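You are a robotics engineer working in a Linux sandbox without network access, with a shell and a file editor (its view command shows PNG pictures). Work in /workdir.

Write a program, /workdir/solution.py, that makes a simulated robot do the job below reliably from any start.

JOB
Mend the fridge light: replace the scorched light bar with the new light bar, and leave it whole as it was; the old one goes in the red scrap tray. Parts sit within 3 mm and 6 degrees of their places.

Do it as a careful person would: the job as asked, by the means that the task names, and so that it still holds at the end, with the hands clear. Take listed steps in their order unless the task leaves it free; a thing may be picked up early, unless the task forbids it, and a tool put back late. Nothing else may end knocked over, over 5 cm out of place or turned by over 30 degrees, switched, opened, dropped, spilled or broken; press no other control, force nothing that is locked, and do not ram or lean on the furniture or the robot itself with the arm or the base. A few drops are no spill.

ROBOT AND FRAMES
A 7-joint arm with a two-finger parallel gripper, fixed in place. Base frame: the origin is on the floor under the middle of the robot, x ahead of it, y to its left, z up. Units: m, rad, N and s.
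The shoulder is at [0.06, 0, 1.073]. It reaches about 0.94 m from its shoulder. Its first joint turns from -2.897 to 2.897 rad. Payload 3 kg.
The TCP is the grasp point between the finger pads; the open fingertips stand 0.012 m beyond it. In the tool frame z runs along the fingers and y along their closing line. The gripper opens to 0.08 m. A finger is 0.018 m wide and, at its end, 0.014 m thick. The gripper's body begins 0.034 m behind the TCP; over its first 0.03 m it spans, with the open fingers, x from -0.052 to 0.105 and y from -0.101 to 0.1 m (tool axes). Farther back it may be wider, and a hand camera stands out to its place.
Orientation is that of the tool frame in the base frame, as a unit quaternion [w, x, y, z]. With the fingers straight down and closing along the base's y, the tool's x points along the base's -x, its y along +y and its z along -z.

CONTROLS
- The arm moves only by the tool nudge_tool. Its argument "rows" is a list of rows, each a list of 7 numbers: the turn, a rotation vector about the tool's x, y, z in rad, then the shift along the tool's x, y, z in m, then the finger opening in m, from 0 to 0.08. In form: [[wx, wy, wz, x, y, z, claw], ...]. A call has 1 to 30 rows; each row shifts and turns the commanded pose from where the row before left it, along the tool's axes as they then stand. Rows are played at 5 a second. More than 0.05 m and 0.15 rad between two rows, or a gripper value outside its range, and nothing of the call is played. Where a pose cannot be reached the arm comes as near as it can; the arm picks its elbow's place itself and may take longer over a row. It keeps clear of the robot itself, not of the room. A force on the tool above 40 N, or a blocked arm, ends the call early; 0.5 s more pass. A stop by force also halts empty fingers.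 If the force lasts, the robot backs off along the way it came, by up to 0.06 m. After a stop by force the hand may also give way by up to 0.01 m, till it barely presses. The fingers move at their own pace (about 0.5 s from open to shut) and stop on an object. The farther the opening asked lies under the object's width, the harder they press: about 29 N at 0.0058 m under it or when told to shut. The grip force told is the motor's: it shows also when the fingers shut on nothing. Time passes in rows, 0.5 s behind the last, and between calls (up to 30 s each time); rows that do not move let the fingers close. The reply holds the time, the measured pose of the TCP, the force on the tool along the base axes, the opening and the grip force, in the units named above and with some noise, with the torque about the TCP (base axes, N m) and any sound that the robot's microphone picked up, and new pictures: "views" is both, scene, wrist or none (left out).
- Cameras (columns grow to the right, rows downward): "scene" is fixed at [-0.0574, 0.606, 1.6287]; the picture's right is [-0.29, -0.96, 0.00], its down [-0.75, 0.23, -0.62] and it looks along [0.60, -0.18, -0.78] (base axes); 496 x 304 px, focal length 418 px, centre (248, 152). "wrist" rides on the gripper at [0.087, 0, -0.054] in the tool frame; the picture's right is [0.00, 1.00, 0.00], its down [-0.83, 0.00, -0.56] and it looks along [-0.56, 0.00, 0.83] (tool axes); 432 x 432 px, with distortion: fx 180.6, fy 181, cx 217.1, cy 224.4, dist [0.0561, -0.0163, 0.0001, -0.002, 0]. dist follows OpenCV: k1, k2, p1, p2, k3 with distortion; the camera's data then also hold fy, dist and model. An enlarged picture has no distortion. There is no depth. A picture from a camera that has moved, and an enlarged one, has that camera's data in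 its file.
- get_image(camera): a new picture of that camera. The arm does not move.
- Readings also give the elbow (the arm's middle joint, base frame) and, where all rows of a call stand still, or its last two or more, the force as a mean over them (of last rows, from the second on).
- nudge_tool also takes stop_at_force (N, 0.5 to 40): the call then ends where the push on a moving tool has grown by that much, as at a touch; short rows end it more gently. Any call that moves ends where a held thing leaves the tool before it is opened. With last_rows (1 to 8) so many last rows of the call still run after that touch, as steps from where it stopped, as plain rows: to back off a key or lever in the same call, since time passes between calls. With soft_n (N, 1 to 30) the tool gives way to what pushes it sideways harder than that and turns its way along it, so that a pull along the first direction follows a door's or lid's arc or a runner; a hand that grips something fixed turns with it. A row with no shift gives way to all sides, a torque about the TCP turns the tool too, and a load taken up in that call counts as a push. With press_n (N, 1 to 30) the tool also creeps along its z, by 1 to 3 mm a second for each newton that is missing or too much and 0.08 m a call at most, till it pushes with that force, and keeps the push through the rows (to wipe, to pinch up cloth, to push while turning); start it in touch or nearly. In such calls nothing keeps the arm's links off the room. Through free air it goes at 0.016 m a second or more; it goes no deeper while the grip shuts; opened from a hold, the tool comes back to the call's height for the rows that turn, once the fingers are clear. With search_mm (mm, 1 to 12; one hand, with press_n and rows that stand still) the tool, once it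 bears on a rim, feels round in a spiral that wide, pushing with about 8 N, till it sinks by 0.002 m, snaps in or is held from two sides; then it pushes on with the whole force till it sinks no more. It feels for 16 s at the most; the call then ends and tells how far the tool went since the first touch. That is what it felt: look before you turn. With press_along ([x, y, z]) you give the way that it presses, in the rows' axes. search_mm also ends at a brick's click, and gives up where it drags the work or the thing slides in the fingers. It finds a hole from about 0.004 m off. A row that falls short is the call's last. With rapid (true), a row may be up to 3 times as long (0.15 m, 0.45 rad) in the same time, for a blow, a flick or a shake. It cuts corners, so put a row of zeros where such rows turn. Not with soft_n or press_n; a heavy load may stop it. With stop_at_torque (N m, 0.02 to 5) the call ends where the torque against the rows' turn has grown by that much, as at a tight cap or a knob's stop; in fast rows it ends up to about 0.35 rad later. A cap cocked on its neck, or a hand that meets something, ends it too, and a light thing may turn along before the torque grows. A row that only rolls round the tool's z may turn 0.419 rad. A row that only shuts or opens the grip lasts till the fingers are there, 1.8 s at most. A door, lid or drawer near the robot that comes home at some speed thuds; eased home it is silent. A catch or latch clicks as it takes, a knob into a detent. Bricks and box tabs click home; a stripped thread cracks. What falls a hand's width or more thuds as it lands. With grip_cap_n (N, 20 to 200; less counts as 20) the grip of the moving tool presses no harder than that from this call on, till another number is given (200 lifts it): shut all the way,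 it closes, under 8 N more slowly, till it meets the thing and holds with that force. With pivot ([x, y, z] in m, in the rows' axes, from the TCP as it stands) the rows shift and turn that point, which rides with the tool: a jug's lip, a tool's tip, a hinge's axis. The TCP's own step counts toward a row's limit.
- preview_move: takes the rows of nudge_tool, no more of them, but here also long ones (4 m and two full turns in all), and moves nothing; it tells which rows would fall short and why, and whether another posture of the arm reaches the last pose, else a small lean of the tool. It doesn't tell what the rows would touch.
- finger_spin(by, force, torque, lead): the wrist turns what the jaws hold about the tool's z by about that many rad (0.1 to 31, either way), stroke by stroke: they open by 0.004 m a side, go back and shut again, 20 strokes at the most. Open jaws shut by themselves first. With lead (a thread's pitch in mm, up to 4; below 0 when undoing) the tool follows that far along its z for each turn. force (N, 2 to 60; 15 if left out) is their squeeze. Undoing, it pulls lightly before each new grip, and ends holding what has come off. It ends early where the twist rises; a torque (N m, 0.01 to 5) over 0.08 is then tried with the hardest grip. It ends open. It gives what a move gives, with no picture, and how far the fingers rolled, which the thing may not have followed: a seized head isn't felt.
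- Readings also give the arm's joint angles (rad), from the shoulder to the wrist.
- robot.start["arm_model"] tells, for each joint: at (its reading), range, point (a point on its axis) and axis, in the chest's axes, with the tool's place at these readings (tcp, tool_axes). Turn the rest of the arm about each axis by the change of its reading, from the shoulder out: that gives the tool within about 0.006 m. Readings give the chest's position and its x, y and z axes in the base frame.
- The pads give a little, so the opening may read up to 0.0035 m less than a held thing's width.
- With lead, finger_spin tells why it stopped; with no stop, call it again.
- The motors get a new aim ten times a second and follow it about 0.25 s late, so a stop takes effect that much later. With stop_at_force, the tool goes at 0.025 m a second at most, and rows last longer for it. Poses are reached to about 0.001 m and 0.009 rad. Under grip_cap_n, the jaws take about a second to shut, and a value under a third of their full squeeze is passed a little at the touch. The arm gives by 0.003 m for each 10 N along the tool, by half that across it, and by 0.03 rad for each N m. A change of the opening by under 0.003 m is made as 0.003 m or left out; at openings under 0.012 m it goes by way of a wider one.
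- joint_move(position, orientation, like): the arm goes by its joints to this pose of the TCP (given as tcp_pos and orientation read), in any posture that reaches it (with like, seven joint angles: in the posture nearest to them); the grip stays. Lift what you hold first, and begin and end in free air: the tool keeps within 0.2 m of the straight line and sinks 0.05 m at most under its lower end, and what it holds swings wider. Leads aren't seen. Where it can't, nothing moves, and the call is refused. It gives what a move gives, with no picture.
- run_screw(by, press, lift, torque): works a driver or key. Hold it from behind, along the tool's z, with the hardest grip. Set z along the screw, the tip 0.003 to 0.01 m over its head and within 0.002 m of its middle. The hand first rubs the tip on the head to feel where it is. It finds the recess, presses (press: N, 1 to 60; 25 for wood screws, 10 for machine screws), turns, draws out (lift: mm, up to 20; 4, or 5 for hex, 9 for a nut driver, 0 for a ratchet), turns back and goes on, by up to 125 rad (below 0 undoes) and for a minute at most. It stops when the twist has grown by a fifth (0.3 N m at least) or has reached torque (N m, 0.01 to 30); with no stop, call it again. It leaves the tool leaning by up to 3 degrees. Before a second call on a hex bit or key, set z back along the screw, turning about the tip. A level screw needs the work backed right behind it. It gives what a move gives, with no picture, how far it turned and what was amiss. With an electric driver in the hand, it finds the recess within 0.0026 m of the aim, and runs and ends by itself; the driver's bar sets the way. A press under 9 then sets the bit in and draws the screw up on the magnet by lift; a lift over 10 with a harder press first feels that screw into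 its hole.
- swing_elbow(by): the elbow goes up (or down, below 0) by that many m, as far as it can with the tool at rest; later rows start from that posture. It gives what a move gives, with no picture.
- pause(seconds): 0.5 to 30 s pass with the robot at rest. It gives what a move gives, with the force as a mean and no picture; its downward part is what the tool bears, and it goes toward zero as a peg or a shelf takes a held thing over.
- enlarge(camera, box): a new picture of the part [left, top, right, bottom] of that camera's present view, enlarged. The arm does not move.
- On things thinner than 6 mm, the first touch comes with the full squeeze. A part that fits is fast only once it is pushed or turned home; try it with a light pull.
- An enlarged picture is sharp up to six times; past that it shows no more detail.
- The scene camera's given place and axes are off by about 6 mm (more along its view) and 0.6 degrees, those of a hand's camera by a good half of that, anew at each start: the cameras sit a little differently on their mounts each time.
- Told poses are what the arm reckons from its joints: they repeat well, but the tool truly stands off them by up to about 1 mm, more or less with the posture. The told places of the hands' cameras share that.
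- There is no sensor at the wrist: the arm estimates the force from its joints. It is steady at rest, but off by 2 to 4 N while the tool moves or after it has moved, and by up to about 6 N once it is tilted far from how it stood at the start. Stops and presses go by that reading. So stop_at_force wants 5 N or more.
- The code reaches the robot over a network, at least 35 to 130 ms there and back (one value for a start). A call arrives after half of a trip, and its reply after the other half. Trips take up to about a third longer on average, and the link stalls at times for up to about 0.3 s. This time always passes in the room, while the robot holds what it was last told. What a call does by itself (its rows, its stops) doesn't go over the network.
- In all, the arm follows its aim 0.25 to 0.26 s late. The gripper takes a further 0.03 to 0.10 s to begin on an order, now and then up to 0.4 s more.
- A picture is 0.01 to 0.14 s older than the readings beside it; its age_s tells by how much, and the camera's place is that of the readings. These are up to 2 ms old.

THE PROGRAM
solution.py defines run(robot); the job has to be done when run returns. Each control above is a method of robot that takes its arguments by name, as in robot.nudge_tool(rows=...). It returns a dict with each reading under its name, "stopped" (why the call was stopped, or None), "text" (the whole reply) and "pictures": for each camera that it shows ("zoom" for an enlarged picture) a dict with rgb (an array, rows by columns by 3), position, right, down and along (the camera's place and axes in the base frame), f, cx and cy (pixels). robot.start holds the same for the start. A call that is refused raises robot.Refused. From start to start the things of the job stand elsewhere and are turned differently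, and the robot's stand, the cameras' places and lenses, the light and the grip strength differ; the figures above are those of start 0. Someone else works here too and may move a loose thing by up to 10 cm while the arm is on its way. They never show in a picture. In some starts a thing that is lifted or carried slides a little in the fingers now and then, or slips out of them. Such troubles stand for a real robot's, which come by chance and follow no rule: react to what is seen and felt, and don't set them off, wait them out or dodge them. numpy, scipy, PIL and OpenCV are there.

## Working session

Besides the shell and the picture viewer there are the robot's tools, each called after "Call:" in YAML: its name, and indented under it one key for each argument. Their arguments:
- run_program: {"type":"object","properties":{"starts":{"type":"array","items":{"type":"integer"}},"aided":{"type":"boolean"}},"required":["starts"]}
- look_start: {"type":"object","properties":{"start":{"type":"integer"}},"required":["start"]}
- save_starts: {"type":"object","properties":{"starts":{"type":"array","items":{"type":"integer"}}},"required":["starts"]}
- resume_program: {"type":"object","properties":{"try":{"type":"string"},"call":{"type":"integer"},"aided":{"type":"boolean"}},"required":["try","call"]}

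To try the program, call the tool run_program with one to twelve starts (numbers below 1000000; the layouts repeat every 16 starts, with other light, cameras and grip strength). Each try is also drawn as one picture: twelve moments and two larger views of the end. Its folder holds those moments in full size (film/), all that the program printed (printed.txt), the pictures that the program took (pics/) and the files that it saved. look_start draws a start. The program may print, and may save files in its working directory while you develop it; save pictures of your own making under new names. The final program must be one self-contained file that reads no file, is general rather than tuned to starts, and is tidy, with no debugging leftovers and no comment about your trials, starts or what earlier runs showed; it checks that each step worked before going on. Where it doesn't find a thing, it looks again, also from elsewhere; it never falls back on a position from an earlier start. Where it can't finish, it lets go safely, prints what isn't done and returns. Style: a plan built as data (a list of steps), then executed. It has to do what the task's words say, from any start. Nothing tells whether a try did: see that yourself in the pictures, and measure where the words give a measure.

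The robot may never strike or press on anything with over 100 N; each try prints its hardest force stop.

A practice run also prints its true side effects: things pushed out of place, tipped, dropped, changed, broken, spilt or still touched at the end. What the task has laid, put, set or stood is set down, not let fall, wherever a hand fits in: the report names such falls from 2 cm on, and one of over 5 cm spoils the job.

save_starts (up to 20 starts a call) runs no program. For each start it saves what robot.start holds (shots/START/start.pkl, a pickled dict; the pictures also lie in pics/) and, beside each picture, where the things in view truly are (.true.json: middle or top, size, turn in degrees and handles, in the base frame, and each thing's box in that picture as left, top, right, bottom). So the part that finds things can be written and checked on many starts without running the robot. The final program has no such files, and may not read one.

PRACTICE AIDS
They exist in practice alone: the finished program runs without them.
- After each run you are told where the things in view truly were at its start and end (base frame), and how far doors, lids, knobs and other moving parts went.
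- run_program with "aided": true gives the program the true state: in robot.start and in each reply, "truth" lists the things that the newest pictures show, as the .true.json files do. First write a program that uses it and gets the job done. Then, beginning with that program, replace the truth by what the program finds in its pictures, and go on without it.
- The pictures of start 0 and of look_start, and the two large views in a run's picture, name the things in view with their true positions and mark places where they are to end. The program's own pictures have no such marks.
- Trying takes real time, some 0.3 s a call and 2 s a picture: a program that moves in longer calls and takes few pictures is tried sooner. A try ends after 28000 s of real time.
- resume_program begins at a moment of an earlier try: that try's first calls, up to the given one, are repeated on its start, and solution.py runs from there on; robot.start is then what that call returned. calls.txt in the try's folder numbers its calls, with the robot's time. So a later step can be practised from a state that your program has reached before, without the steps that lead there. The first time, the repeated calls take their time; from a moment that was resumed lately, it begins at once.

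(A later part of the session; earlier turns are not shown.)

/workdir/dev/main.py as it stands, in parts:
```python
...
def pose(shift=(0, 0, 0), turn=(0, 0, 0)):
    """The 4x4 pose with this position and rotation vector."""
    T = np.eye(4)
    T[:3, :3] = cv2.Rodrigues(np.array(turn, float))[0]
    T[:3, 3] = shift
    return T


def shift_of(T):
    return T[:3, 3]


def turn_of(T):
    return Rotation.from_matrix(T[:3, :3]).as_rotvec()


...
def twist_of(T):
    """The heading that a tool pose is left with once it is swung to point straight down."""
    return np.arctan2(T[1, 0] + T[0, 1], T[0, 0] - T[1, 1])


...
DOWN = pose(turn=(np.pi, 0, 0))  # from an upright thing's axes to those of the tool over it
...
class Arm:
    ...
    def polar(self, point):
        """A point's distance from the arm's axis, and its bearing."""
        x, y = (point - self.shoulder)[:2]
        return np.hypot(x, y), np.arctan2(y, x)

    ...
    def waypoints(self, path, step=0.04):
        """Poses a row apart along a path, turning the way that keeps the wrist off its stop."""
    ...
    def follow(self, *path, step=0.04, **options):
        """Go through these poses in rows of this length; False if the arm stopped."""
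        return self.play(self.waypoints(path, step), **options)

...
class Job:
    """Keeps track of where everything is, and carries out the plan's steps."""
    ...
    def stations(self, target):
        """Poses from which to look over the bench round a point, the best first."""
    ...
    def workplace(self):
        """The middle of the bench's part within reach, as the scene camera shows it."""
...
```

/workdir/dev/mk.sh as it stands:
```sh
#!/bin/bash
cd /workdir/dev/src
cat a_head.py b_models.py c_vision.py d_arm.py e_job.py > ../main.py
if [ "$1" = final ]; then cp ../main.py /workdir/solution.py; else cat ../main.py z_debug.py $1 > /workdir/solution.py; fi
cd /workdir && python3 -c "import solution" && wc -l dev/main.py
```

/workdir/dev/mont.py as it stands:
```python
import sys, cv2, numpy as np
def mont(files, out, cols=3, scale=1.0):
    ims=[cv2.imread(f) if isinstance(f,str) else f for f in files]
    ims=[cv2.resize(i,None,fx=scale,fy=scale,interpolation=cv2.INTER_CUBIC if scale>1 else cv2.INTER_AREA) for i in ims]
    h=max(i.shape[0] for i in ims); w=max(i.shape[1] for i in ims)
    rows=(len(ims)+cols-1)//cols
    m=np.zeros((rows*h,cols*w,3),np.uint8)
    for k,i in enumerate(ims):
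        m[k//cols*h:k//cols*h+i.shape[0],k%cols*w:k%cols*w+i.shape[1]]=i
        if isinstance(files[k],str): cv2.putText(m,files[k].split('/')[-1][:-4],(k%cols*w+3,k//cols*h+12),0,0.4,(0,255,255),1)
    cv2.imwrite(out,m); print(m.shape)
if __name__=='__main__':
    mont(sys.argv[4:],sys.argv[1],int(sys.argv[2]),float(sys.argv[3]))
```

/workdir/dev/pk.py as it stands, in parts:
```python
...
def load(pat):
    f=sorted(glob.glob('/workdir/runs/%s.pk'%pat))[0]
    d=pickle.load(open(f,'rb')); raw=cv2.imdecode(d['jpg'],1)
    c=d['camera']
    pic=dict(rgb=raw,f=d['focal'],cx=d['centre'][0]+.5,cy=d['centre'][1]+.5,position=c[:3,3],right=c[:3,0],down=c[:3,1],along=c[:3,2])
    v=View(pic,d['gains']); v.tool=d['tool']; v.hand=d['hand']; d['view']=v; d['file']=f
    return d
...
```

View /workdir/runs/062_start1128/film.png

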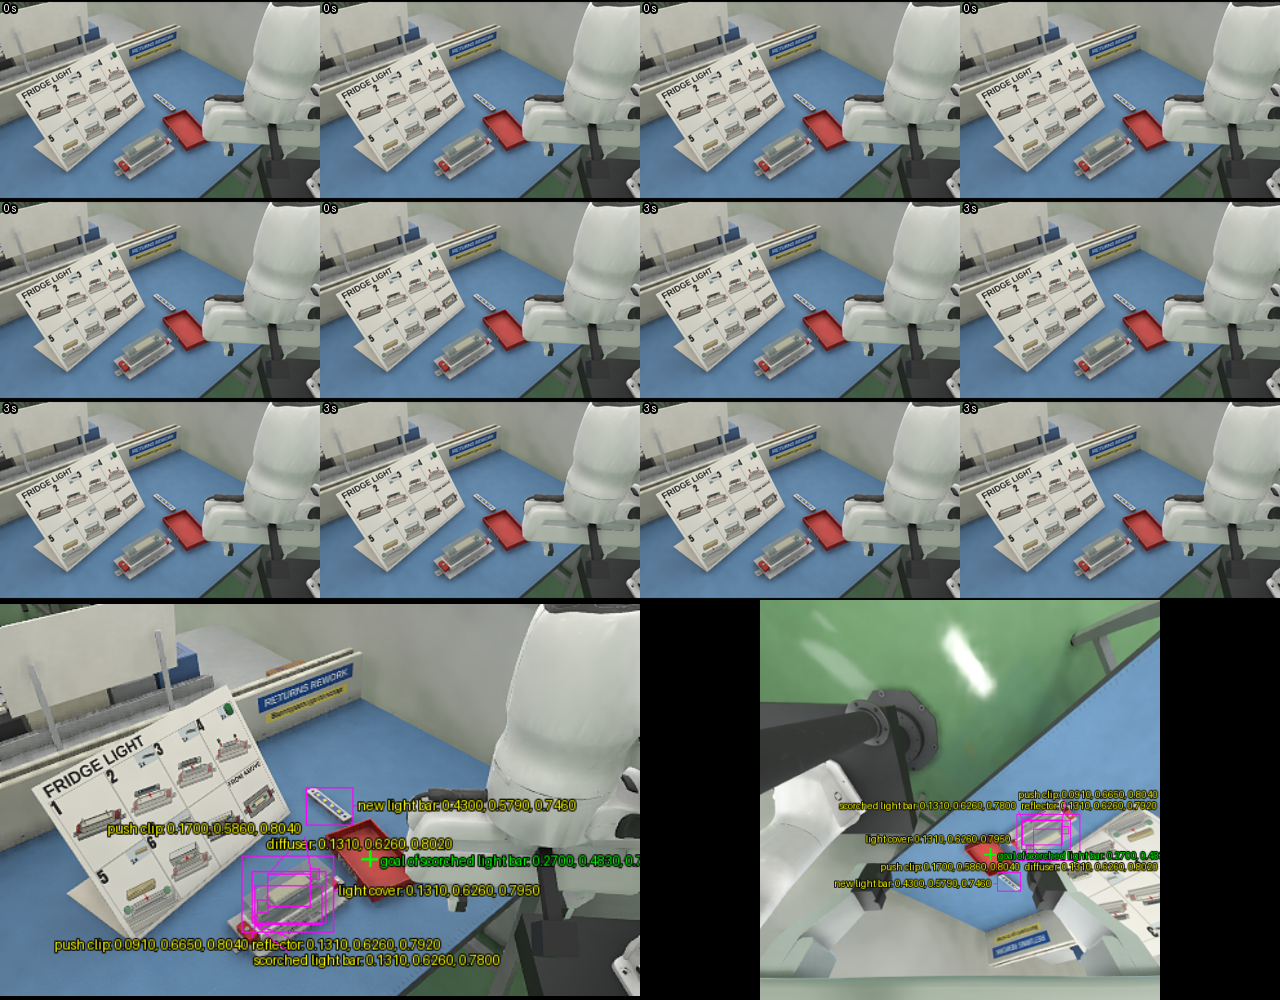

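```bash
cd /workdir && cat dev/t23.py; python3 dev/t23.py | tail -70; python3 - <<'EOF'
import pickle
s=pickle.load(open('shots/3128/start.pkl','rb'))
print(s['arm_model']); print(s['text'][:1500])
print({k:v for k,v in s['pictures']['scene'].items() if k!='rgb'})
EOF
```

```text
import pickle,glob,numpy as np
np.set_printoptions(precision=2,suppress=True,linewidth=200)
for f in sorted(glob.glob('/workdir/shots/*/start.pkl'),key=lambda f:(int(f.split('/')[-2])%16,int(f.split('/')[-2]))):
    s=pickle.load(open(f,'rb')); n=int(f.split('/')[-2])
    print(n%16,n,'tcp',np.array(s['tcp_pos']),'cam',np.array(s['pictures']['scene']['position']),'q',np.array(s['joint angles']),'elb',np.array(s['elbow']), np.array(s['chest position'])[2:])
2 3010 tcp [0.41 0.17 1.01] cam [-0.41  0.78  1.45] q [ 0.45 -0.41  0.    2.66  0.    0.89  0.46] elb [ 0.01 -0.02  1.4 ] [1.07]
2 3026 tcp [0.11 0.39 1.08] cam [ 0.23 -0.32  1.12] q [ 1.31 -0.48  0.13  2.53  0.07  1.09  1.4 ] elb [ 0.03 -0.07  1.39] [1.07]
3 3 tcp [0.43 0.23 1.09] cam [0.09 0.77 1.32] q [ 0.53 -0.36  0.02  2.41  0.01  1.09  0.54] elb [ 0.03 -0.02  1.4 ] [1.07]
3 3011 tcp [0.48 0.05 1.05] cam [0.1  0.7  1.41] q [ 0.1  -0.34  0.02  2.5   0.01  0.99  0.11] elb [ 0.03 -0.    1.4 ] [1.07]
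3 3027 tcp [0.31 0.41 1.08] cam [0.21 0.67 1.54] q [ 1.1  -0.22 -0.08  2.29 -0.02  1.07  1.03] elb [0.07 0.01 1.4 ] [1.07]
4 4 tcp [0.43 0.23 1.09] cam [-0.28  0.42  1.46] q [ 0.55 -0.36  0.01  2.4   0.01  1.11  0.56] elb [ 0.03 -0.02  1.4 ] [1.07]
4 3012 tcp [0.25 0.38 1.01] cam [-0.27  0.6   1.45] q [ 1.1  -0.3   0.    2.56  0.    0.88  1.1 ] elb [ 0.05 -0.01  1.4 ] [1.07]
4 3028 tcp [0.03 0.48 1.02] cam [-0.31  0.56  1.46] q [ 0.99 -0.15  0.63  2.36  0.11  0.91  1.54] elb [0.03 0.04 1.39] [1.07]
5 5 tcp [0.26 0.34 1.03] cam [-0.11  0.62  1.71] q [ 1.03 -0.42  0.02  2.61  0.01  0.95  1.05] elb [ 0.03 -0.04  1.39] [1.07]
5 3013 tcp [0.44 0.13 1.05] cam [-0.35  0.85  1.48] q [ 0.3  -0.42  0.04  2.56  0.02  1.    0.33] elb [ 0.01 -0.01  1.4 ] [1.07]
5 3029 tcp [0.08 0.49 1.03] cam [-0.48  0.59  1.42] q [ 1.22 -0.12  0.3   2.32  0.04  0.93  1.49] elb [0.05 0.05 1.4 ] [1.07]
6 6 tcp [0.19 0.5  1.09] cam [-0.27  0.58  1.53] q [ 1.3  -0.11  0.02  2.16  0.    1.1   1.32] elb [0.07 0.05 1.4 ] [1.07]
6 3014 tcp [0.43 0.29 1.06] cam [-0.4   0.49  1.36] q [ 0.64 -0.23  0.02  2.36  0.01  1.02  0.66] elb [0.06 0.01 1.4 ] [1.07]
6 3030 tcp [0.28 0.43 1.07] cam [-0.23  0.68  1.56] q [ 1.08 -0.17  0.01  2.27  0.    1.05  1.09] elb [0.07 0.03 1.4 ] [1.07]
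6 3046 tcp [0.09 0.51 1.09] cam [-0.21  0.73  1.57] q [ 1.25 -0.13  0.26  2.17  0.04  1.1   1.49] elb [0.05 0.04 1.4 ] [1.07]
6 3062 tcp [0.38 0.18 1.03] cam [-0.18  0.53  1.63] q [ 0.47 -0.52  0.03  2.7   0.02  0.96  0.48] elb [-0.02 -0.04  1.39] [1.07]
6 3078 tcp [-0.15  0.46  1.1 ] cam [-0.44  0.71  1.47] q [ 1.64 -0.15  0.34  2.15  0.06  1.14  1.96] elb [0.03 0.03 1.4 ] [1.07]
6 3094 tcp [0.26 0.44 1.08] cam [-0.26  0.72  1.53] q [ 1.13 -0.21  0.01  2.28  0.    1.07  1.13] elb [0.07 0.01 1.4 ] [1.07]
6 3110 tcp [0.12 0.43 1.1 ] cam [-0.39  0.67  1.38] q [ 1.33 -0.38  0.1   2.4   0.04  1.13  1.4 ] elb [ 0.04 -0.04  1.4 ] [1.07]
7 7 tcp [0.35 0.44 1.09] cam [-0.45  0.72  1.56] q [ 0.99 -0.08  0.01  2.12  0.    1.1   0.99] elb [0.09 0.05 1.39] [1.07]
7 3015 tcp [0.   0.53 1.02] cam [0.14 0.25 1.74] q [1.65 0.   0.03 2.2  0.   0.94 1.68] elb [0.05 0.08 1.39] [1.07]
7 3031 tcp [0.03 0.37 1.09] cam [-0.6   0.66  1.4 ] q [ 1.2  -0.61  0.41  2.55  0.24  1.17  1.44] elb [-0.01 -0.1   1.38] [1.07]
7 3047 tcp [-0.08  0.46  1.1 ] cam [-0.45  0.72  1.57] q [ 1.05 -0.3   0.76  2.24  0.23  1.13  1.69] elb [-0.01 -0.01  1.39] [1.07]
7 3063 tcp [0.1  0.39 1.1 ] cam [-0.56  0.87  1.37] q [ 1.32 -0.52  0.13  2.5   0.07  1.16  1.4 ] elb [ 0.03 -0.08  1.39] [1.07]
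7 3079 tcp [0.   0.49 1.02] cam [-0.57  0.83  1.38] q [ 0.91 -0.15  0.77  2.33  0.13  0.93  1.58] elb [0.02 0.04 1.39] [1.07]
7 3095 tcp [0.47 0.3  1.09] cam [-0.47  0.57  1.59] q [ 0.62 -0.14  0.02  2.19  0.    1.09  0.63] elb [0.09 0.02 1.4 ] [1.07]
7 3111 tcp [-0.18  0.45  1.05] cam [-0.4   0.59  1.65] q [ 2.01 -0.09  0.04  2.22  0.01  1.01  2.06] elb [0.03 0.05 1.4 ] [1.07]
7 3127 tcp [-0.11  0.52  1.03] cam [ 0.25 -0.02  1.56] q [ 2.04  0.04 -0.15  2.14  0.01  0.96  1.88] elb [0.03 0.09 1.39] [1.07]
8 8 tcp [0.42 0.3  1.05] cam [-0.47  0.58  1.35] q [ 0.7  -0.21  0.    2.36  0.    0.99  0.7 ] elb [0.07 0.01 1.4 ] [1.07]
8 1112 tcp [0.21 0.35 1.09] cam [-0.43  0.57  1.45] q [ 1.15 -0.54  0.01  2.56  0.01  1.13  1.15] elb [ 0.02 -0.08  1.39] [1.07]
8 1128 tcp [-0.14  0.37  1.11] cam [-0.49  0.51  1.5 ] q [ 0.95 -0.74  0.92  2.35  0.58  1.34  1.57] elb [-0.1  -0.1   1.34] [1.07]
8 3000 tcp [-0.07  0.47  1.11] cam [-0.31  0.6   1.56] q [ 0.97 -0.3   0.79  2.2   0.23  1.17  1.66] elb [-0.01 -0.    1.39] [1.07]
8 3016 tcp [0.37 0.37 1.03] cam [-0.42  0.46  1.4 ] q [ 0.86 -0.14  0.    2.35  0.    0.94  0.86] elb [0.08 0.03 1.4 ] [1.07]
8 3032 tcp [0.38 0.27 1.04] cam [-0.46  0.39  1.35] q [ 0.68 -0.35  0.01  2.52  0.01  0.97  0.69] elb [ 0.04 -0.02  1.4 ] [1.07]
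8 3048 tcp [0.02 0.39 1.08] cam [-0.42  0.75  1.43] q [ 1.13 -0.57  0.49  2.54  0.28  1.13  1.43] elb [-0.02 -0.08  1.38] [1.07]
8 3064 tcp [0.19 0.52 1.1 ] cam [-0.49  0.53  1.36] q [ 1.32 -0.04  0.01  2.05  0.    1.13  1.33] elb [0.08 0.07 1.39] [1.07]
8 3080 tcp [0.38 0.28 1.01] cam [-0.27  0.58  1.57] q [ 0.73 -0.28  0.01  2.56  0.    0.87  0.73] elb [ 0.05 -0.    1.4 ] [1.07]
8 3096 tcp [-0.12  0.44  1.03] cam [0.29 0.03 1.54] q [ 1.49 -0.17  0.47  2.36  0.09  0.93  1.89] elb [0.03 0.02 1.4 ] [1.07]
8 3112 tcp [0.15 0.47 1.02] cam [-0.3   0.59  1.57] q [ 1.37 -0.15  0.01  2.38  0.    0.91  1.38] elb [0.07 0.03 1.4 ] [1.07]
8 3128 tcp [-0.16  0.35  1.11] cam [-0.43  0.67  1.56] q [ 1.   -0.8   0.92  2.37  0.62  1.37  1.6 ] elb [-0.1  -0.13  1.33] [1.07]
8 3144 tcp [0.11 0.4  1.05] cam [-0.37  0.52  1.5 ] q [ 1.33 -0.43  0.11  2.58  0.05  0.99  1.4 ] elb [ 0.04 -0.05  1.39] [1.07]
8 3160 tcp [-0.16  0.53  1.04] cam [-0.36  0.58  1.54] q [ 2.21  0.11 -0.26  2.01  0.03  1.03  1.94] elb [0.01 0.1  1.38] [1.07]
9 9 tcp [0.41 0.25 1.06] cam [-0.25  0.82  1.63] q [ 0.61 -0.34  0.    2.47  0.    1.01  0.61] elb [ 0.04 -0.01  1.4 ] [1.07]
9 3001 tcp [0.36 0.14 1.06] cam [-0.18  0.68  2.11] q [ 0.42 -0.69  0.02  2.74  0.01  1.09  0.43] elb [-0.07 -0.05  1.37] [1.07]
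9 3017 tcp [0.5  0.15 1.  ] cam [-0.23  0.9   1.62] q [ 0.33 -0.16  0.01  2.44  0.    0.86  0.33] elb [0.09 0.01 1.4 ] [1.07]
9 3033 tcp [0.16 0.5  1.02] cam [-0.51  0.94  1.2 ] q [ 1.35 -0.04  0.01  2.27  0.    0.92  1.37] elb [0.07 0.07 1.39] [1.07]
10 10 tcp [0.29 0.42 1.05] cam [-0.34  0.62  1.43] q [ 1.06 -0.2   0.01  2.35  0.    1.    1.07] elb [0.07 0.01 1.4 ] [1.07]
10 3002 tcp [-0.09  0.39  1.03] cam [-0.49  0.79  1.43] q [ 1.71 -0.35  0.22  2.54  0.09  0.95  1.87] elb [ 0.05 -0.04  1.4 ] [1.07]
10 3018 tcp [0.21 0.38 1.04] cam [-0.17  0.68  1.64] q [ 1.17 -0.38  0.02  2.55  0.01  0.97  1.18] elb [ 0.04 -0.04  1.4 ] [1.07]
10 3034 tcp [0.45 0.21 1.1 ] cam [-0.37  0.68  1.46] q [ 0.5  -0.34  0.    2.37  0.    1.12  0.5 ] elb [ 0.03 -0.01  1.4 ] [1.07]
11 11 tcp [0.53 0.05 1.01] cam [0.06 0.95 1.41] q [ 0.11 -0.15  0.    2.41  0.    0.89  0.11] elb [0.09 0.   1.4 ] [1.07]
11 3003 tcp [0.46 0.17 1.07] cam [-0.05  0.93  1.42] q [ 0.4  -0.35  0.    2.44  0.    1.05  0.4 ] elb [ 0.03 -0.01  1.4 ] [1.07]
11 3019 tcp [0.43 0.04 1.03] cam [0.03 0.85 1.48] q [ 0.11 -0.49  0.01  2.68  0.    0.95  0.12] elb [-0.02 -0.01  1.39] [1.07]
11 3035 tcp [ 0.48 -0.06  1.02] cam [0.17 1.   1.37] q [-0.1  -0.3  -0.03  2.54 -0.01  0.9  -0.12] elb [ 0.05 -0.    1.4 ] [1.07]
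12 12 tcp [0.23 0.31 1.  ] cam [-0.18  0.81  1.56] q [ 1.06 -0.53  0.01  2.78  0.    0.89  1.06] elb [ 0.02 -0.08  1.39] [1.07]
12 3004 tcp [0.43 0.21 1.09] cam [-0.3   0.84  1.42] q [ 0.5  -0.38  0.01  2.42  0.    1.1   0.51] elb [ 0.02 -0.02  1.4 ] [1.07]
12 3020 tcp [0.38 0.41 1.01] cam [-0.14  0.82  1.56] q [ 0.9  -0.01  0.01  2.25  0.    0.9   0.91] elb [0.11 0.06 1.39] [1.07]
12 3036 tcp [0.41 0.34 1.06] cam [-0.19  0.64  1.55] q [ 0.76 -0.17  0.    2.29  0.    1.02  0.76] elb [0.08 0.02 1.4 ] [1.07]
13 13 tcp [0.44 0.23 1.02] cam [-0.35  0.76  1.62] q [ 0.54 -0.23  0.01  2.46  0.01  0.92  0.54] elb [0.07 0.   1.4 ] [1.07]
13 3005 tcp [0.39 0.28 1.04] cam [-0.43  0.87  1.49] q [ 0.7  -0.3   0.    2.48  0.    0.97  0.7 ] elb [ 0.05 -0.01  1.4 ] [1.07]
13 3021 tcp [-0.11  0.5   1.06] cam [-0.3   1.08  1.5 ] q [ 1.12 -0.07  0.76  2.16  0.06  1.03  1.86] elb [0.02 0.06 1.39] [1.07]
13 3037 tcp [0.24 0.3  1.  ] cam [-0.24  0.9   1.65] q [ 1.02 -0.52  0.    2.77  0.    0.89  1.02] elb [ 0.01 -0.07  1.39] [1.07]
14 14 tcp [0.44 0.23 1.08] cam [-0.2   0.69  1.58] q [ 0.37 -0.31  0.17  2.38  0.06  1.07  0.5 ] elb [0.04 0.01 1.4 ] [1.07]
14 3006 tcp [0.03 0.48 1.01] cam [-0.33  0.78  1.4 ] q [ 1.03 -0.13  0.6   2.38  0.1   0.88  1.56] elb [0.03 0.05 1.39] [1.07]
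14 3022 tcp [0.4  0.09 1.06] cam [-0.38  0.67  1.39] q [ 0.25 -0.61  0.01  2.67  0.    1.07  0.26] elb [-0.05 -0.03  1.38] [1.07]
14 3038 tcp [-0.08  0.45  1.09] cam [-0.35  0.68  1.48] q [ 1.23 -0.31  0.6   2.29  0.2   1.12  1.73] elb [ 0.   -0.02  1.39] [1.07]
15 15 tcp [0.45 0.33 1.01] cam [0.09 0.92 1.41] q [ 0.69 -0.04  0.    2.27  0.    0.91  0.69] elb [0.11 0.05 1.39] [1.07]
15 3007 tcp [0.42 0.24 1.05] cam [0.09 0.84 1.49] q [ 0.56 -0.32  0.03  2.47  0.01  0.99  0.58] elb [ 0.04 -0.01  1.4 ] [1.07]
15 3023 tcp [0.4  0.09 1.09] cam [0.04 0.74 1.53] q [ 0.25 -0.63  0.02  2.62  0.01  1.16  0.26] elb [-0.06 -0.03  1.38] [1.07]
15 3039 tcp [0.46 0.16 1.01] cam [-0.02  0.78  1.45] q [ 0.36 -0.27  0.01  2.55  0.01  0.87  0.38] elb [ 0.05 -0.    1.4 ] [1.07]
{'at': [1.00479, -0.79866, 0.91909, 2.37173, 0.62012, 1.37096, 1.60431], 'range': [[-2.86234, 2.86234], [-1.72788, 1.72788], [-2.86234, 2.86234], [0.10472, 3.03687], [-2.86234, 2.86234], [-0.57596, 3.12414], [-3.64774, 2.07694]], 'point': [[0.06, 0.0, 0.0], [0.06, 0.0, 0.0], [-0.0614, -0.1911, 0.2205], [-0.098, -0.1264, 0.2563], [-0.1591, 0.2614, 0.2459], [-0.1591, 0.2614, 0.2459], [-0.1621, 0.3494, 0.1389]], 'axis': [[0.0, 0.0, 1.0], [-0.844, 0.5363, 0.0], [-0.3842, -0.6047, 0.6977], [-0.8095, -0.1428, -0.5695], [-0.0332, 0.9795, -0.1985], [-0.9994, -0.0338, 0.0], [0.0, 0.0, -1.0]], 'slides': [False, False, False, False, False, False, False], 'tcp': [-0.1621, 0.3494, 0.0389], 'tool_axes': [[-1.0, -0.0003, 0.0], [-0.0003, 1.0, 0.0], [0.0, 0.0, -1.0]]}
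t: 0.0
tcp_pos: [-0.1621, 0.3493, 1.1119]
orientation: [0.0, 0.0, 1.0, 0.0]
force: [0.0, 0.0, 0.0]
wrist_torque: [0.0, 0.0, 0.0]
width: 0.08
grip_force: 0.1
joint angles: [1.005, -0.799, 0.92, 2.372, 0.62, 1.372, 1.604]
elbow: [-0.098, -0.1258, 1.329]
chest position: [-0.0001, 0.0002, 1.0731]
chest axes: [[1.0, 0.0002, 0.0], [-0.0002, 1.0, 0.0], [0.0, 0.0, 1.0]]
{'position': array([-0.4336,  0.6707,  1.5637]), 'right': array([-0.2757, -0.9612,  0.    ]), 'down': array([-0.6841,  0.1962, -0.7025]), 'along': array([ 0.6753, -0.1937, -0.7117]), 'f': 417.6, 'cx': 248.0, 'cy': 152.0, 'age_s': 0.118}
```

```bash
cd /workdir && cat > dev/src/x_probe.py <<'EOF'

def run(robot):
    j = Job(robot); arm = j.arm
    def show(tag):
        r = arm.reading; print(tag, np.round(r['tcp_pos'], 3), np.round(r['joint angles'], 2), np.round(r['elbow'], 2), r['stopped'])
    show('start')
    T = next(j.stations(j.workplace())); print('station', np.round(shift_of(T), 3), twist_of(T))
    def preview(tag, *path):
        ps = [arm.aim, *arm.waypoints(path, 0.1)]
        ps = ps[::2] + [ps[-1]] if len(ps) > 30 else ps
        st = [inv(a) @ b for a, b in zip(ps, ps[1:])][:30]
        r = robot.preview_move(rows=[[*turn_of(s).tolist(), *shift_of(s).tolist(), 0.08] for s in st])
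        print(tag, len(st), str(r['would fall short'])[:70])
    p = shift_of(arm.aim)
    B = pose(p, (0, 0, arm.polar(p)[1] + np.pi)) @ DOWN
    preview('turn', B)
    for W in arm.waypoints([B])[3::4] + [B]:
        arm.follow(W); show('turn')
    preview('direct', T)
    for k in range(2):
        arm.reading = robot.swing_elbow(by=0.2); show('swing'); print(arm.reading['text'][:200])
    preview('direct', T)
    x, y, z, w = Rotation.from_matrix(T[:3, :3]).as_quat().tolist()
    try:
        arm.reading = robot.joint_move(position=shift_of(T).tolist(), orientation=[w, x, y, z]); show('jm')
    except robot.Refused as e:
        print(e)
EOF
dev/mk.sh x_probe.py
```

```text
1641 dev/main.py
```

Call:
run_program:
  starts: [1128,3128]

```text
start 1128: the program crashed; ended at 0 s after 1 calls; force stops 0; side effects: none; picture: runs/063_start1128/film.png
truly, at the start (base frame, m): new light bar middle [0.43, 0.579, 0.746], turned 43.0 degrees; reflector middle [0.131, 0.626, 0.792], turned -45.0 degrees; diffuser middle [0.131, 0.626, 0.802], turned -45.0 degrees; push clip middle [0.091, 0.665, 0.804], turned -45.0 degrees; push clip middle [0.17, 0.586, 0.804], turned -45.0 degrees; light cover middle [0.131, 0.626, 0.795], turned -45.0 degrees; scorched light bar middle [0.131, 0.626, 0.78], turned -45.0 degrees; red scrap tray top [0.27, 0.483, 0.744], turned -147.0 degrees
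truly, at the end (base frame, m): new light bar middle [0.43, 0.579, 0.746], turned 43.0 degrees; reflector middle [0.131, 0.626, 0.792], turned -45.0 degrees; diffuser middle [0.131, 0.626, 0.802], turned -45.0 degrees; push clip middle [0.091, 0.665, 0.804], turned -45.0 degrees; push clip middle [0.17, 0.586, 0.804], turned -45.0 degrees; light cover middle [0.131, 0.626, 0.795], turned -45.0 degrees; scorched light bar middle [0.131, 0.626, 0.78], turned -45.0 degrees; red scrap tray top [0.27, 0.483, 0.744], turned -147.0 degrees
start [-0.14  0.37  1.11] [ 0.95 -0.74  0.92  2.35  0.58  1.34  1.57] [-0.1  -0.1   1.34] None
station [0.29 0.42 1.1 ] -2.080204736427203
Traceback (most recent call last):
  File "solution.py", line 1748, in run
    preview('turn', B)
    ~~~~~~~^^^^^^^^^^^
  File "solution.py", line 1745, in preview
    print(tag, len(st), str(r['would fall short'])[:70])
                            ~^^^^^^^^^^^^^^^^^^^^
KeyError: 'would fall short'

start 3128: the program crashed; ended at 0 s after 1 calls; force stops 0; side effects: none; picture: runs/063_start3128/film.png
truly, at the start (base frame, m): new light bar middle [0.43, 0.579, 0.746], turned 43.0 degrees; reflector middle [0.131, 0.626, 0.792], turned -45.0 degrees; diffuser middle [0.131, 0.626, 0.802], turned -45.0 degrees; push clip middle [0.091, 0.665, 0.804], turned -45.0 degrees; push clip middle [0.17, 0.586, 0.804], turned -45.0 degrees; light cover middle [0.131, 0.626, 0.795], turned -45.0 degrees; scorched light bar middle [0.131, 0.626, 0.78], turned -45.0 degrees; red scrap tray top [0.27, 0.483, 0.744], turned -147.0 degrees
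truly, at the end (base frame, m): new light bar middle [0.43, 0.579, 0.746], turned 43.0 degrees; reflector middle [0.131, 0.626, 0.792], turned -45.0 degrees; diffuser middle [0.131, 0.626, 0.802], turned -45.0 degrees; push clip middle [0.091, 0.665, 0.804], turned -45.0 degrees; push clip middle [0.17, 0.586, 0.804], turned -45.0 degrees; light cover middle [0.131, 0.626, 0.795], turned -45.0 degrees; scorched light bar middle [0.131, 0.626, 0.78], turned -45.0 degrees; red scrap tray top [0.27, 0.483, 0.744], turned -147.0 degrees
start [-0.16  0.35  1.11] [ 1.   -0.8   0.92  2.37  0.62  1.37  1.6 ] [-0.1  -0.13  1.33] None
station [0.3  0.35 1.1 ] -2.169856074054516
Traceback (most recent call last):
  File "solution.py", line 1748, in run
    preview('turn', B)
    ~~~~~~~^^^^^^^^^^^
  File "solution.py", line 1745, in preview
    print(tag, len(st), str(r['would fall short'])[:70])
                            ~^^^^^^^^^^^^^^^^^^^^
KeyError: 'would fall short'
```

```bash
cd /workdir && cat runs/063_start1128/printed.txt runs/063_start3128/printed.txt
```

```text
start [-0.14  0.37  1.11] [ 0.95 -0.74  0.92  2.35  0.58  1.34  1.57] [-0.1  -0.1   1.34] None
station [0.29 0.42 1.1 ] -2.080204736427203
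Traceback (most recent call last):
  File "solution.py", line 1748, in run
    preview('turn', B)
    ~~~~~~~^^^^^^^^^^^
  File "solution.py", line 1745, in preview
    print(tag, len(st), str(r['would fall short'])[:70])
                            ~^^^^^^^^^^^^^^^^^^^^
KeyError: 'would fall short'
start [-0.16  0.35  1.11] [ 1.   -0.8   0.92  2.37  0.62  1.37  1.6 ] [-0.1  -0.13  1.33] None
station [0.3  0.35 1.1 ] -2.169856074054516
Traceback (most recent call last):
  File "solution.py", line 1748, in run
    preview('turn', B)
    ~~~~~~~^^^^^^^^^^^
  File "solution.py", line 1745, in preview
    print(tag, len(st), str(r['would fall short'])[:70])
                            ~^^^^^^^^^^^^^^^^^^^^
KeyError: 'would fall short'
```

```bash
cd /workdir && sed -i "s/r\['would fall short'\]/r.get('would fall short')/" dev/src/x_probe.py && dev/mk.sh x_probe.py
```

```text
1641 dev/main.py
```

Call:
run_program:
  starts: [1128,3128]

```text
start 1128: the program ran to its end; ended at 9 s after 11 calls; force stops 0; side effects: none; picture: runs/064_start1128/film.png
truly, at the start (base frame, m): new light bar middle [0.43, 0.579, 0.746], turned 43.0 degrees; reflector middle [0.131, 0.626, 0.792], turned -45.0 degrees; diffuser middle [0.131, 0.626, 0.802], turned -45.0 degrees; push clip middle [0.091, 0.665, 0.804], turned -45.0 degrees; push clip middle [0.17, 0.586, 0.804], turned -45.0 degrees; light cover middle [0.131, 0.626, 0.795], turned -45.0 degrees; scorched light bar middle [0.131, 0.626, 0.78], turned -45.0 degrees; red scrap tray top [0.27, 0.483, 0.744], turned -147.0 degrees
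truly, at the end (base frame, m): new light bar middle [0.43, 0.579, 0.746], turned 43.0 degrees; reflector middle [0.131, 0.626, 0.792], turned -45.0 degrees; diffuser middle [0.131, 0.626, 0.802], turned -45.0 degrees; push clip middle [0.091, 0.665, 0.804], turned -45.0 degrees; push clip middle [0.17, 0.586, 0.804], turned -45.0 degrees; light cover middle [0.131, 0.626, 0.795], turned -45.0 degrees; scorched light bar middle [0.131, 0.626, 0.78], turned -45.0 degrees; red scrap tray top [0.27, 0.483, 0.744], turned -147.0 degrees
start [-0.14  0.37  1.11] [ 0.95 -0.74  0.92  2.35  0.58  1.34  1.57] [-0.1  -0.1   1.34] None
station [0.29 0.42 1.1 ] -2.080204736427203
turn 16 None
turn [-0.14  0.37  1.11] [ 0.97 -0.72  0.91  2.35  0.56  1.33  1.07] [-0.09 -0.1   1.34] None
turn [-0.14  0.37  1.11] [ 0.97 -0.72  0.91  2.35  0.57  1.33  0.55] [-0.09 -0.1   1.34] None
turn [-0.14  0.37  1.11] [ 0.99 -0.7   0.9   2.35  0.55  1.32  0.05] [-0.08 -0.1   1.35] None
turn [-0.14  0.37  1.11] [ 1.   -0.7   0.89  2.35  0.55  1.32 -0.47] [-0.08 -0.1   1.35] None
turn [-0.14  0.37  1.11] [ 0.99 -0.7   0.89  2.35  0.55  1.32 -0.46] [-0.08 -0.1   1.35] None
direct 10 row 2, 3, 4, 5, 6, 7, 8, 9, 10 (row 2: the arm would meet the robot's 
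swing [-0.14  0.37  1.11] [ 0.99 -0.7   0.89  2.35  0.55  1.32 -0.46] [-0.08 -0.1   1.35] None
t: 7.8
tcp_pos: [-0.1412, 0.3724, 1.112]
orientation: [0.001, 0.859, -0.513, 0.0]
force: [0.5, 0.2, 0.4]
wrist_torque: [-0.03, 0.12, -0.06]
width: 0.08
grip_force: 0.0
joint angles: [0.993, -0.703, 0.
swing [-0.14  0.37  1.11] [ 0.99 -0.7   0.89  2.35  0.55  1.32 -0.46] [-0.08 -0.1   1.35] None
t: 8.7
tcp_pos: [-0.1412, 0.3724, 1.112]
orientation: [0.001, 0.859, -0.513, 0.0]
force: [0.5, 0.2, 0.4]
wrist_torque: [-0.05, 0.12, -0.07]
width: 0.08
grip_force: 0.1
joint angles: [0.993, -0.703, 0.
direct 10 row 2, 3, 4, 5, 6, 7, 8, 9, 10 (row 2: the arm would meet the robot's 
it found no way there; nothing moved

start 3128: the program ran to its end; ended at 8 s after 11 calls; force stops 0; side effects: none; picture: runs/064_start3128/film.png
truly, at the start (base frame, m): new light bar middle [0.43, 0.579, 0.746], turned 43.0 degrees; reflector middle [0.131, 0.626, 0.792], turned -45.0 degrees; diffuser middle [0.131, 0.626, 0.802], turned -45.0 degrees; push clip middle [0.091, 0.665, 0.804], turned -45.0 degrees; push clip middle [0.17, 0.586, 0.804], turned -45.0 degrees; light cover middle [0.131, 0.626, 0.795], turned -45.0 degrees; scorched light bar middle [0.131, 0.626, 0.78], turned -45.0 degrees; red scrap tray top [0.27, 0.483, 0.744], turned -147.0 degrees
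truly, at the end (base frame, m): new light bar middle [0.43, 0.579, 0.746], turned 43.0 degrees; reflector middle [0.131, 0.626, 0.792], turned -45.0 degrees; diffuser middle [0.131, 0.626, 0.802], turned -45.0 degrees; push clip middle [0.091, 0.665, 0.804], turned -45.0 degrees; push clip middle [0.17, 0.586, 0.804], turned -45.0 degrees; light cover middle [0.131, 0.626, 0.795], turned -45.0 degrees; scorched light bar middle [0.131, 0.626, 0.78], turned -45.0 degrees; red scrap tray top [0.27, 0.483, 0.744], turned -147.0 degrees
start [-0.16  0.35  1.11] [ 1.   -0.8   0.92  2.37  0.62  1.37  1.6 ] [-0.1  -0.13  1.33] None
station [0.3  0.35 1.1 ] -2.169856074054516
turn 17 None
turn [-0.16  0.35  1.11] [ 1.11 -0.71  0.86  2.38  0.54  1.32  1.17] [-0.07 -0.12  1.35] None
turn [-0.16  0.35  1.11] [ 1.21 -0.64  0.78  2.39  0.46  1.28  0.73] [-0.04 -0.11  1.36] None
turn [-0.16  0.35  1.11] [ 1.26 -0.62  0.75  2.4   0.43  1.26  0.26] [-0.04 -0.11  1.36] None
turn [-0.16  0.35  1.11] [ 1.24 -0.63  0.76  2.39  0.44  1.26 -0.26] [-0.04 -0.11  1.36] None
turn [-0.16  0.35  1.11] [ 1.24 -0.63  0.77  2.39  0.44  1.26 -0.38] [-0.04 -0.11  1.36] None
direct 11 row 4, 5, 6, 7, 8, 9, 10, 11 (row 4: the arm would meet the robot's bo
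swing [-0.16  0.35  1.11] [ 1.24 -0.63  0.77  2.39  0.44  1.26 -0.38] [-0.04 -0.11  1.36] None
t: 7.1
tcp_pos: [-0.1621, 0.3494, 1.1119]
orientation: [0.0, 0.876, -0.482, -0.001]
force: [0.0, -0.2, -1.5]
wrist_torque: [0.06, 0.05, 0.14]
width: 0.08
grip_force: 0.0
joint angles: [1.239, -0.632, 
swing [-0.16  0.35  1.11] [ 1.24 -0.63  0.77  2.39  0.44  1.26 -0.38] [-0.04 -0.11  1.36] None
t: 8.0
tcp_pos: [-0.1621, 0.3494, 1.1118]
orientation: [0.0, 0.876, -0.482, -0.001]
force: [0.0, -0.3, -1.4]
wrist_torque: [0.06, 0.06, 0.14]
width: 0.08
grip_force: 0.1
joint angles: [1.239, -0.632, 
direct 11 row 4, 5, 6, 7, 8, 9, 10, 11 (row 4: the arm would meet the robot's bo
it found no way there; nothing moved
```

```bash
cd /workdir && cat runs/064_start1128/printed.txt runs/064_start3128/printed.txt
```

```text
start [-0.14  0.37  1.11] [ 0.95 -0.74  0.92  2.35  0.58  1.34  1.57] [-0.1  -0.1   1.34] None
station [0.29 0.42 1.1 ] -2.080204736427203
turn 16 None
turn [-0.14  0.37  1.11] [ 0.97 -0.72  0.91  2.35  0.56  1.33  1.07] [-0.09 -0.1   1.34] None
turn [-0.14  0.37  1.11] [ 0.97 -0.72  0.91  2.35  0.57  1.33  0.55] [-0.09 -0.1   1.34] None
turn [-0.14  0.37  1.11] [ 0.99 -0.7   0.9   2.35  0.55  1.32  0.05] [-0.08 -0.1   1.35] None
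turn [-0.14  0.37  1.11] [ 1.   -0.7   0.89  2.35  0.55  1.32 -0.47] [-0.08 -0.1   1.35] None
turn [-0.14  0.37  1.11] [ 0.99 -0.7   0.89  2.35  0.55  1.32 -0.46] [-0.08 -0.1   1.35] None
direct 10 row 2, 3, 4, 5, 6, 7, 8, 9, 10 (row 2: the arm would meet the robot's 
swing [-0.14  0.37  1.11] [ 0.99 -0.7   0.89  2.35  0.55  1.32 -0.46] [-0.08 -0.1   1.35] None
t: 7.8
tcp_pos: [-0.1412, 0.3724, 1.112]
orientation: [0.001, 0.859, -0.513, 0.0]
force: [0.5, 0.2, 0.4]
wrist_torque: [-0.03, 0.12, -0.06]
width: 0.08
grip_force: 0.0
joint angles: [0.993, -0.703, 0.
swing [-0.14  0.37  1.11] [ 0.99 -0.7   0.89  2.35  0.55  1.32 -0.46] [-0.08 -0.1   1.35] None
t: 8.7
tcp_pos: [-0.1412, 0.3724, 1.112]
orientation: [0.001, 0.859, -0.513, 0.0]
force: [0.5, 0.2, 0.4]
wrist_torque: [-0.05, 0.12, -0.07]
width: 0.08
grip_force: 0.1
joint angles: [0.993, -0.703, 0.
direct 10 row 2, 3, 4, 5, 6, 7, 8, 9, 10 (row 2: the arm would meet the robot's 
it found no way there; nothing moved
start [-0.16  0.35  1.11] [ 1.   -0.8   0.92  2.37  0.62  1.37  1.6 ] [-0.1  -0.13  1.33] None
station [0.3  0.35 1.1 ] -2.169856074054516
turn 17 None
turn [-0.16  0.35  1.11] [ 1.11 -0.71  0.86  2.38  0.54  1.32  1.17] [-0.07 -0.12  1.35] None
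turn [-0.16  0.35  1.11] [ 1.21 -0.64  0.78  2.39  0.46  1.28  0.73] [-0.04 -0.11  1.36] None
turn [-0.16  0.35  1.11] [ 1.26 -0.62  0.75  2.4   0.43  1.26  0.26] [-0.04 -0.11  1.36] None
turn [-0.16  0.35  1.11] [ 1.24 -0.63  0.76  2.39  0.44  1.26 -0.26] [-0.04 -0.11  1.36] None
turn [-0.16  0.35  1.11] [ 1.24 -0.63  0.77  2.39  0.44  1.26 -0.38] [-0.04 -0.11  1.36] None
direct 11 row 4, 5, 6, 7, 8, 9, 10, 11 (row 4: the arm would meet the robot's bo
swing [-0.16  0.35  1.11] [ 1.24 -0.63  0.77  2.39  0.44  1.26 -0.38] [-0.04 -0.11  1.36] None
t: 7.1
tcp_pos: [-0.1621, 0.3494, 1.1119]
orientation: [0.0, 0.876, -0.482, -0.001]
force: [0.0, -0.2, -1.5]
wrist_torque: [0.06, 0.05, 0.14]
width: 0.08
grip_force: 0.0
joint angles: [1.239, -0.632, 
swing [-0.16  0.35  1.11] [ 1.24 -0.63  0.77  2.39  0.44  1.26 -0.38] [-0.04 -0.11  1.36] None
t: 8.0
tcp_pos: [-0.1621, 0.3494, 1.1118]
orientation: [0.0, 0.876, -0.482, -0.001]
force: [0.0, -0.3, -1.4]
wrist_torque: [0.06, 0.06, 0.14]
width: 0.08
grip_force: 0.1
joint angles: [1.239, -0.632, 
direct 11 row 4, 5, 6, 7, 8, 9, 10, 11 (row 4: the arm would meet the robot's bo
it found no way there; nothing moved
```

```bash
cd /workdir && ls shots/1128 shots/1128/pics && python3 dev/mont.py pics/m1.png 2 1.5 shots/1128/pics/000_wrist.png shots/3128/pics/000_wrist.png shots/1128/pics/000_scene.png shots/3128/pics/000_scene.png; cat shots/1128/pics/000_wrist.json
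```

```text
shots/1128:
pics
start.pkl

shots/1128/pics:
000_scene.json
000_scene.png
000_scene.true.json
000_wrist.json
000_wrist.png
000_wrist.true.json
(1296, 1488, 3)
{"position": [-0.2281, 0.3724, 1.1652], "right": [-0.0004, 1.0, -0.0006], "down": [0.8259, 0.0007, 0.5638], "along": [0.5638, -0.0003, -0.8259], "f": 180.6, "cx": 217.1, "cy": 224.4, "fy": 181.0, "dist": [0.0561, -0.0163, 0.0001, -0.002, 0], "model": "radial", "age_s": 0.046}
```

View /workdir/pics/m1.png

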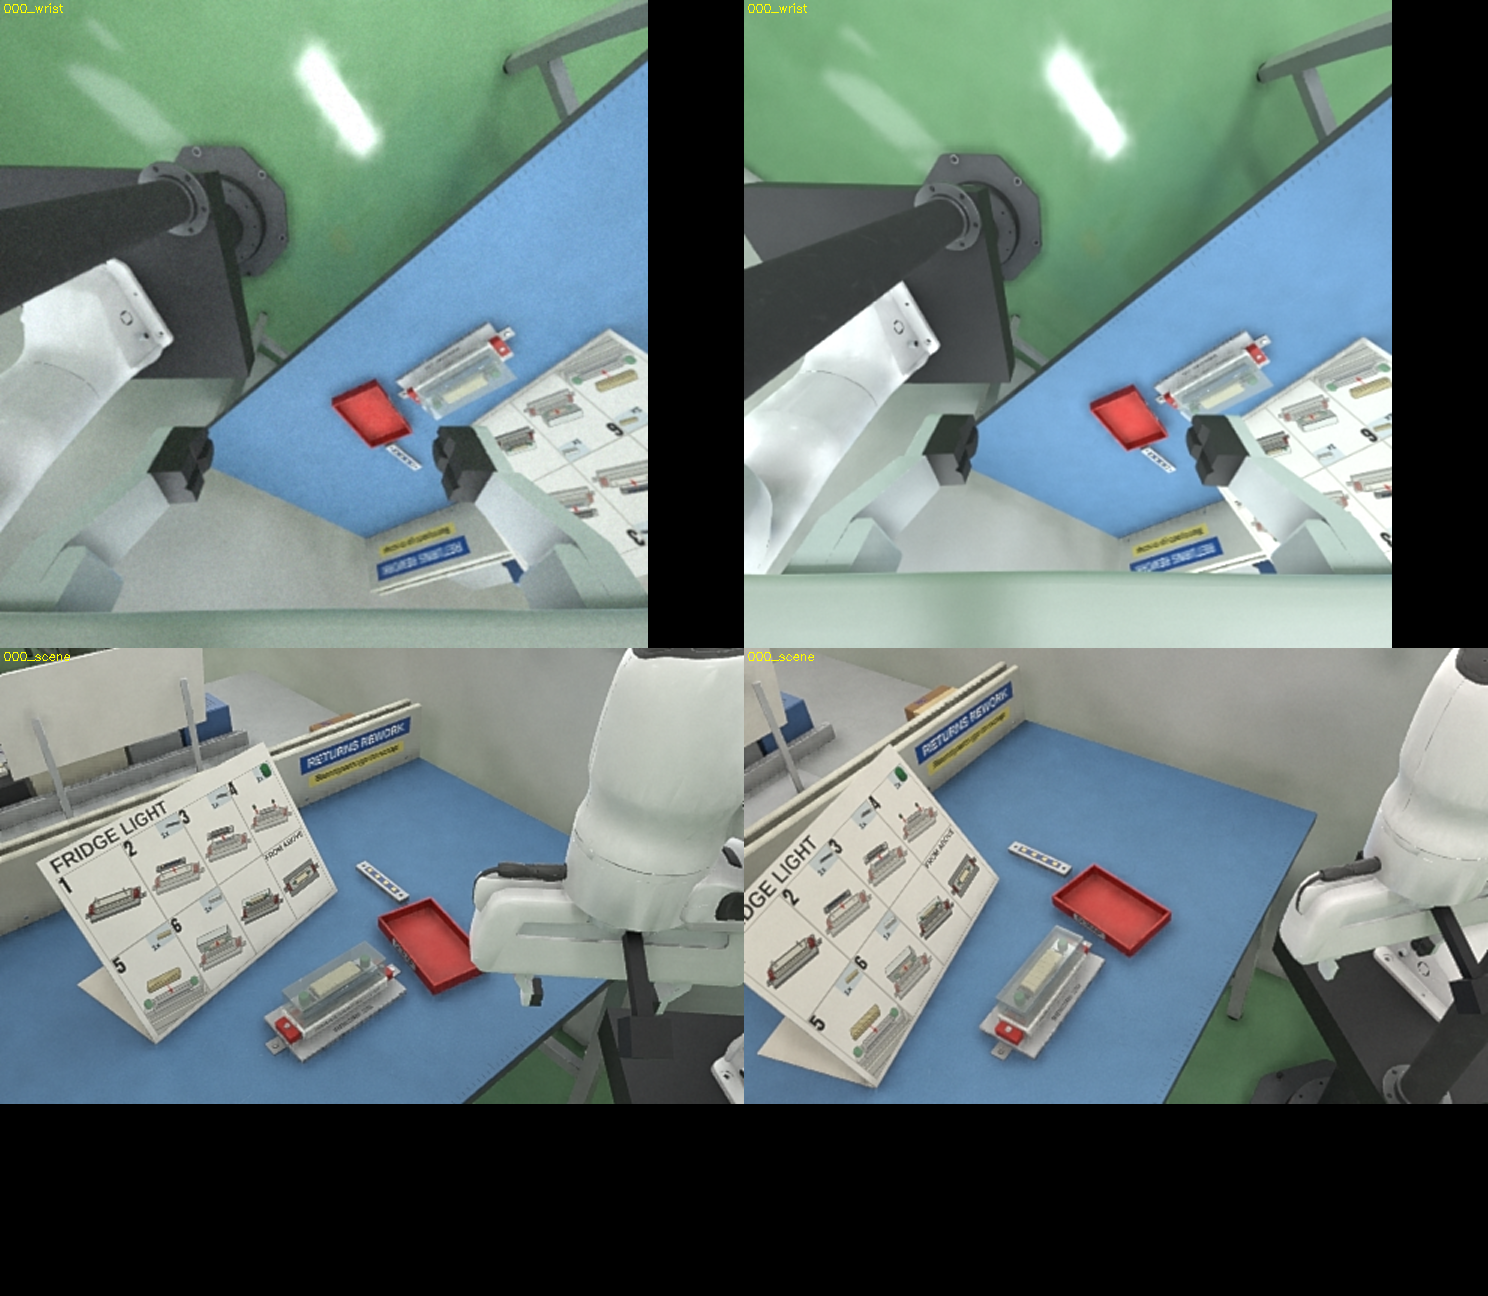

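```bash
cd /workdir && python3 dev/mont.py pics/m1.png 4 0.85 shots/3111/pics/000_wrist.png shots/3160/pics/000_wrist.png shots/3002/pics/000_wrist.png shots/3078/pics/000_wrist.png shots/3047/pics/000_wrist.png shots/3048/pics/000_wrist.png shots/3000/pics/000_wrist.png shots/3096/pics/000_wrist.png shots/3026/pics/000_scene.png shots/3096/pics/000_scene.png shots/3127/pics/000_scene.png shots/3015/pics/000_scene.png
```

```text
(1101, 1688, 3)
```

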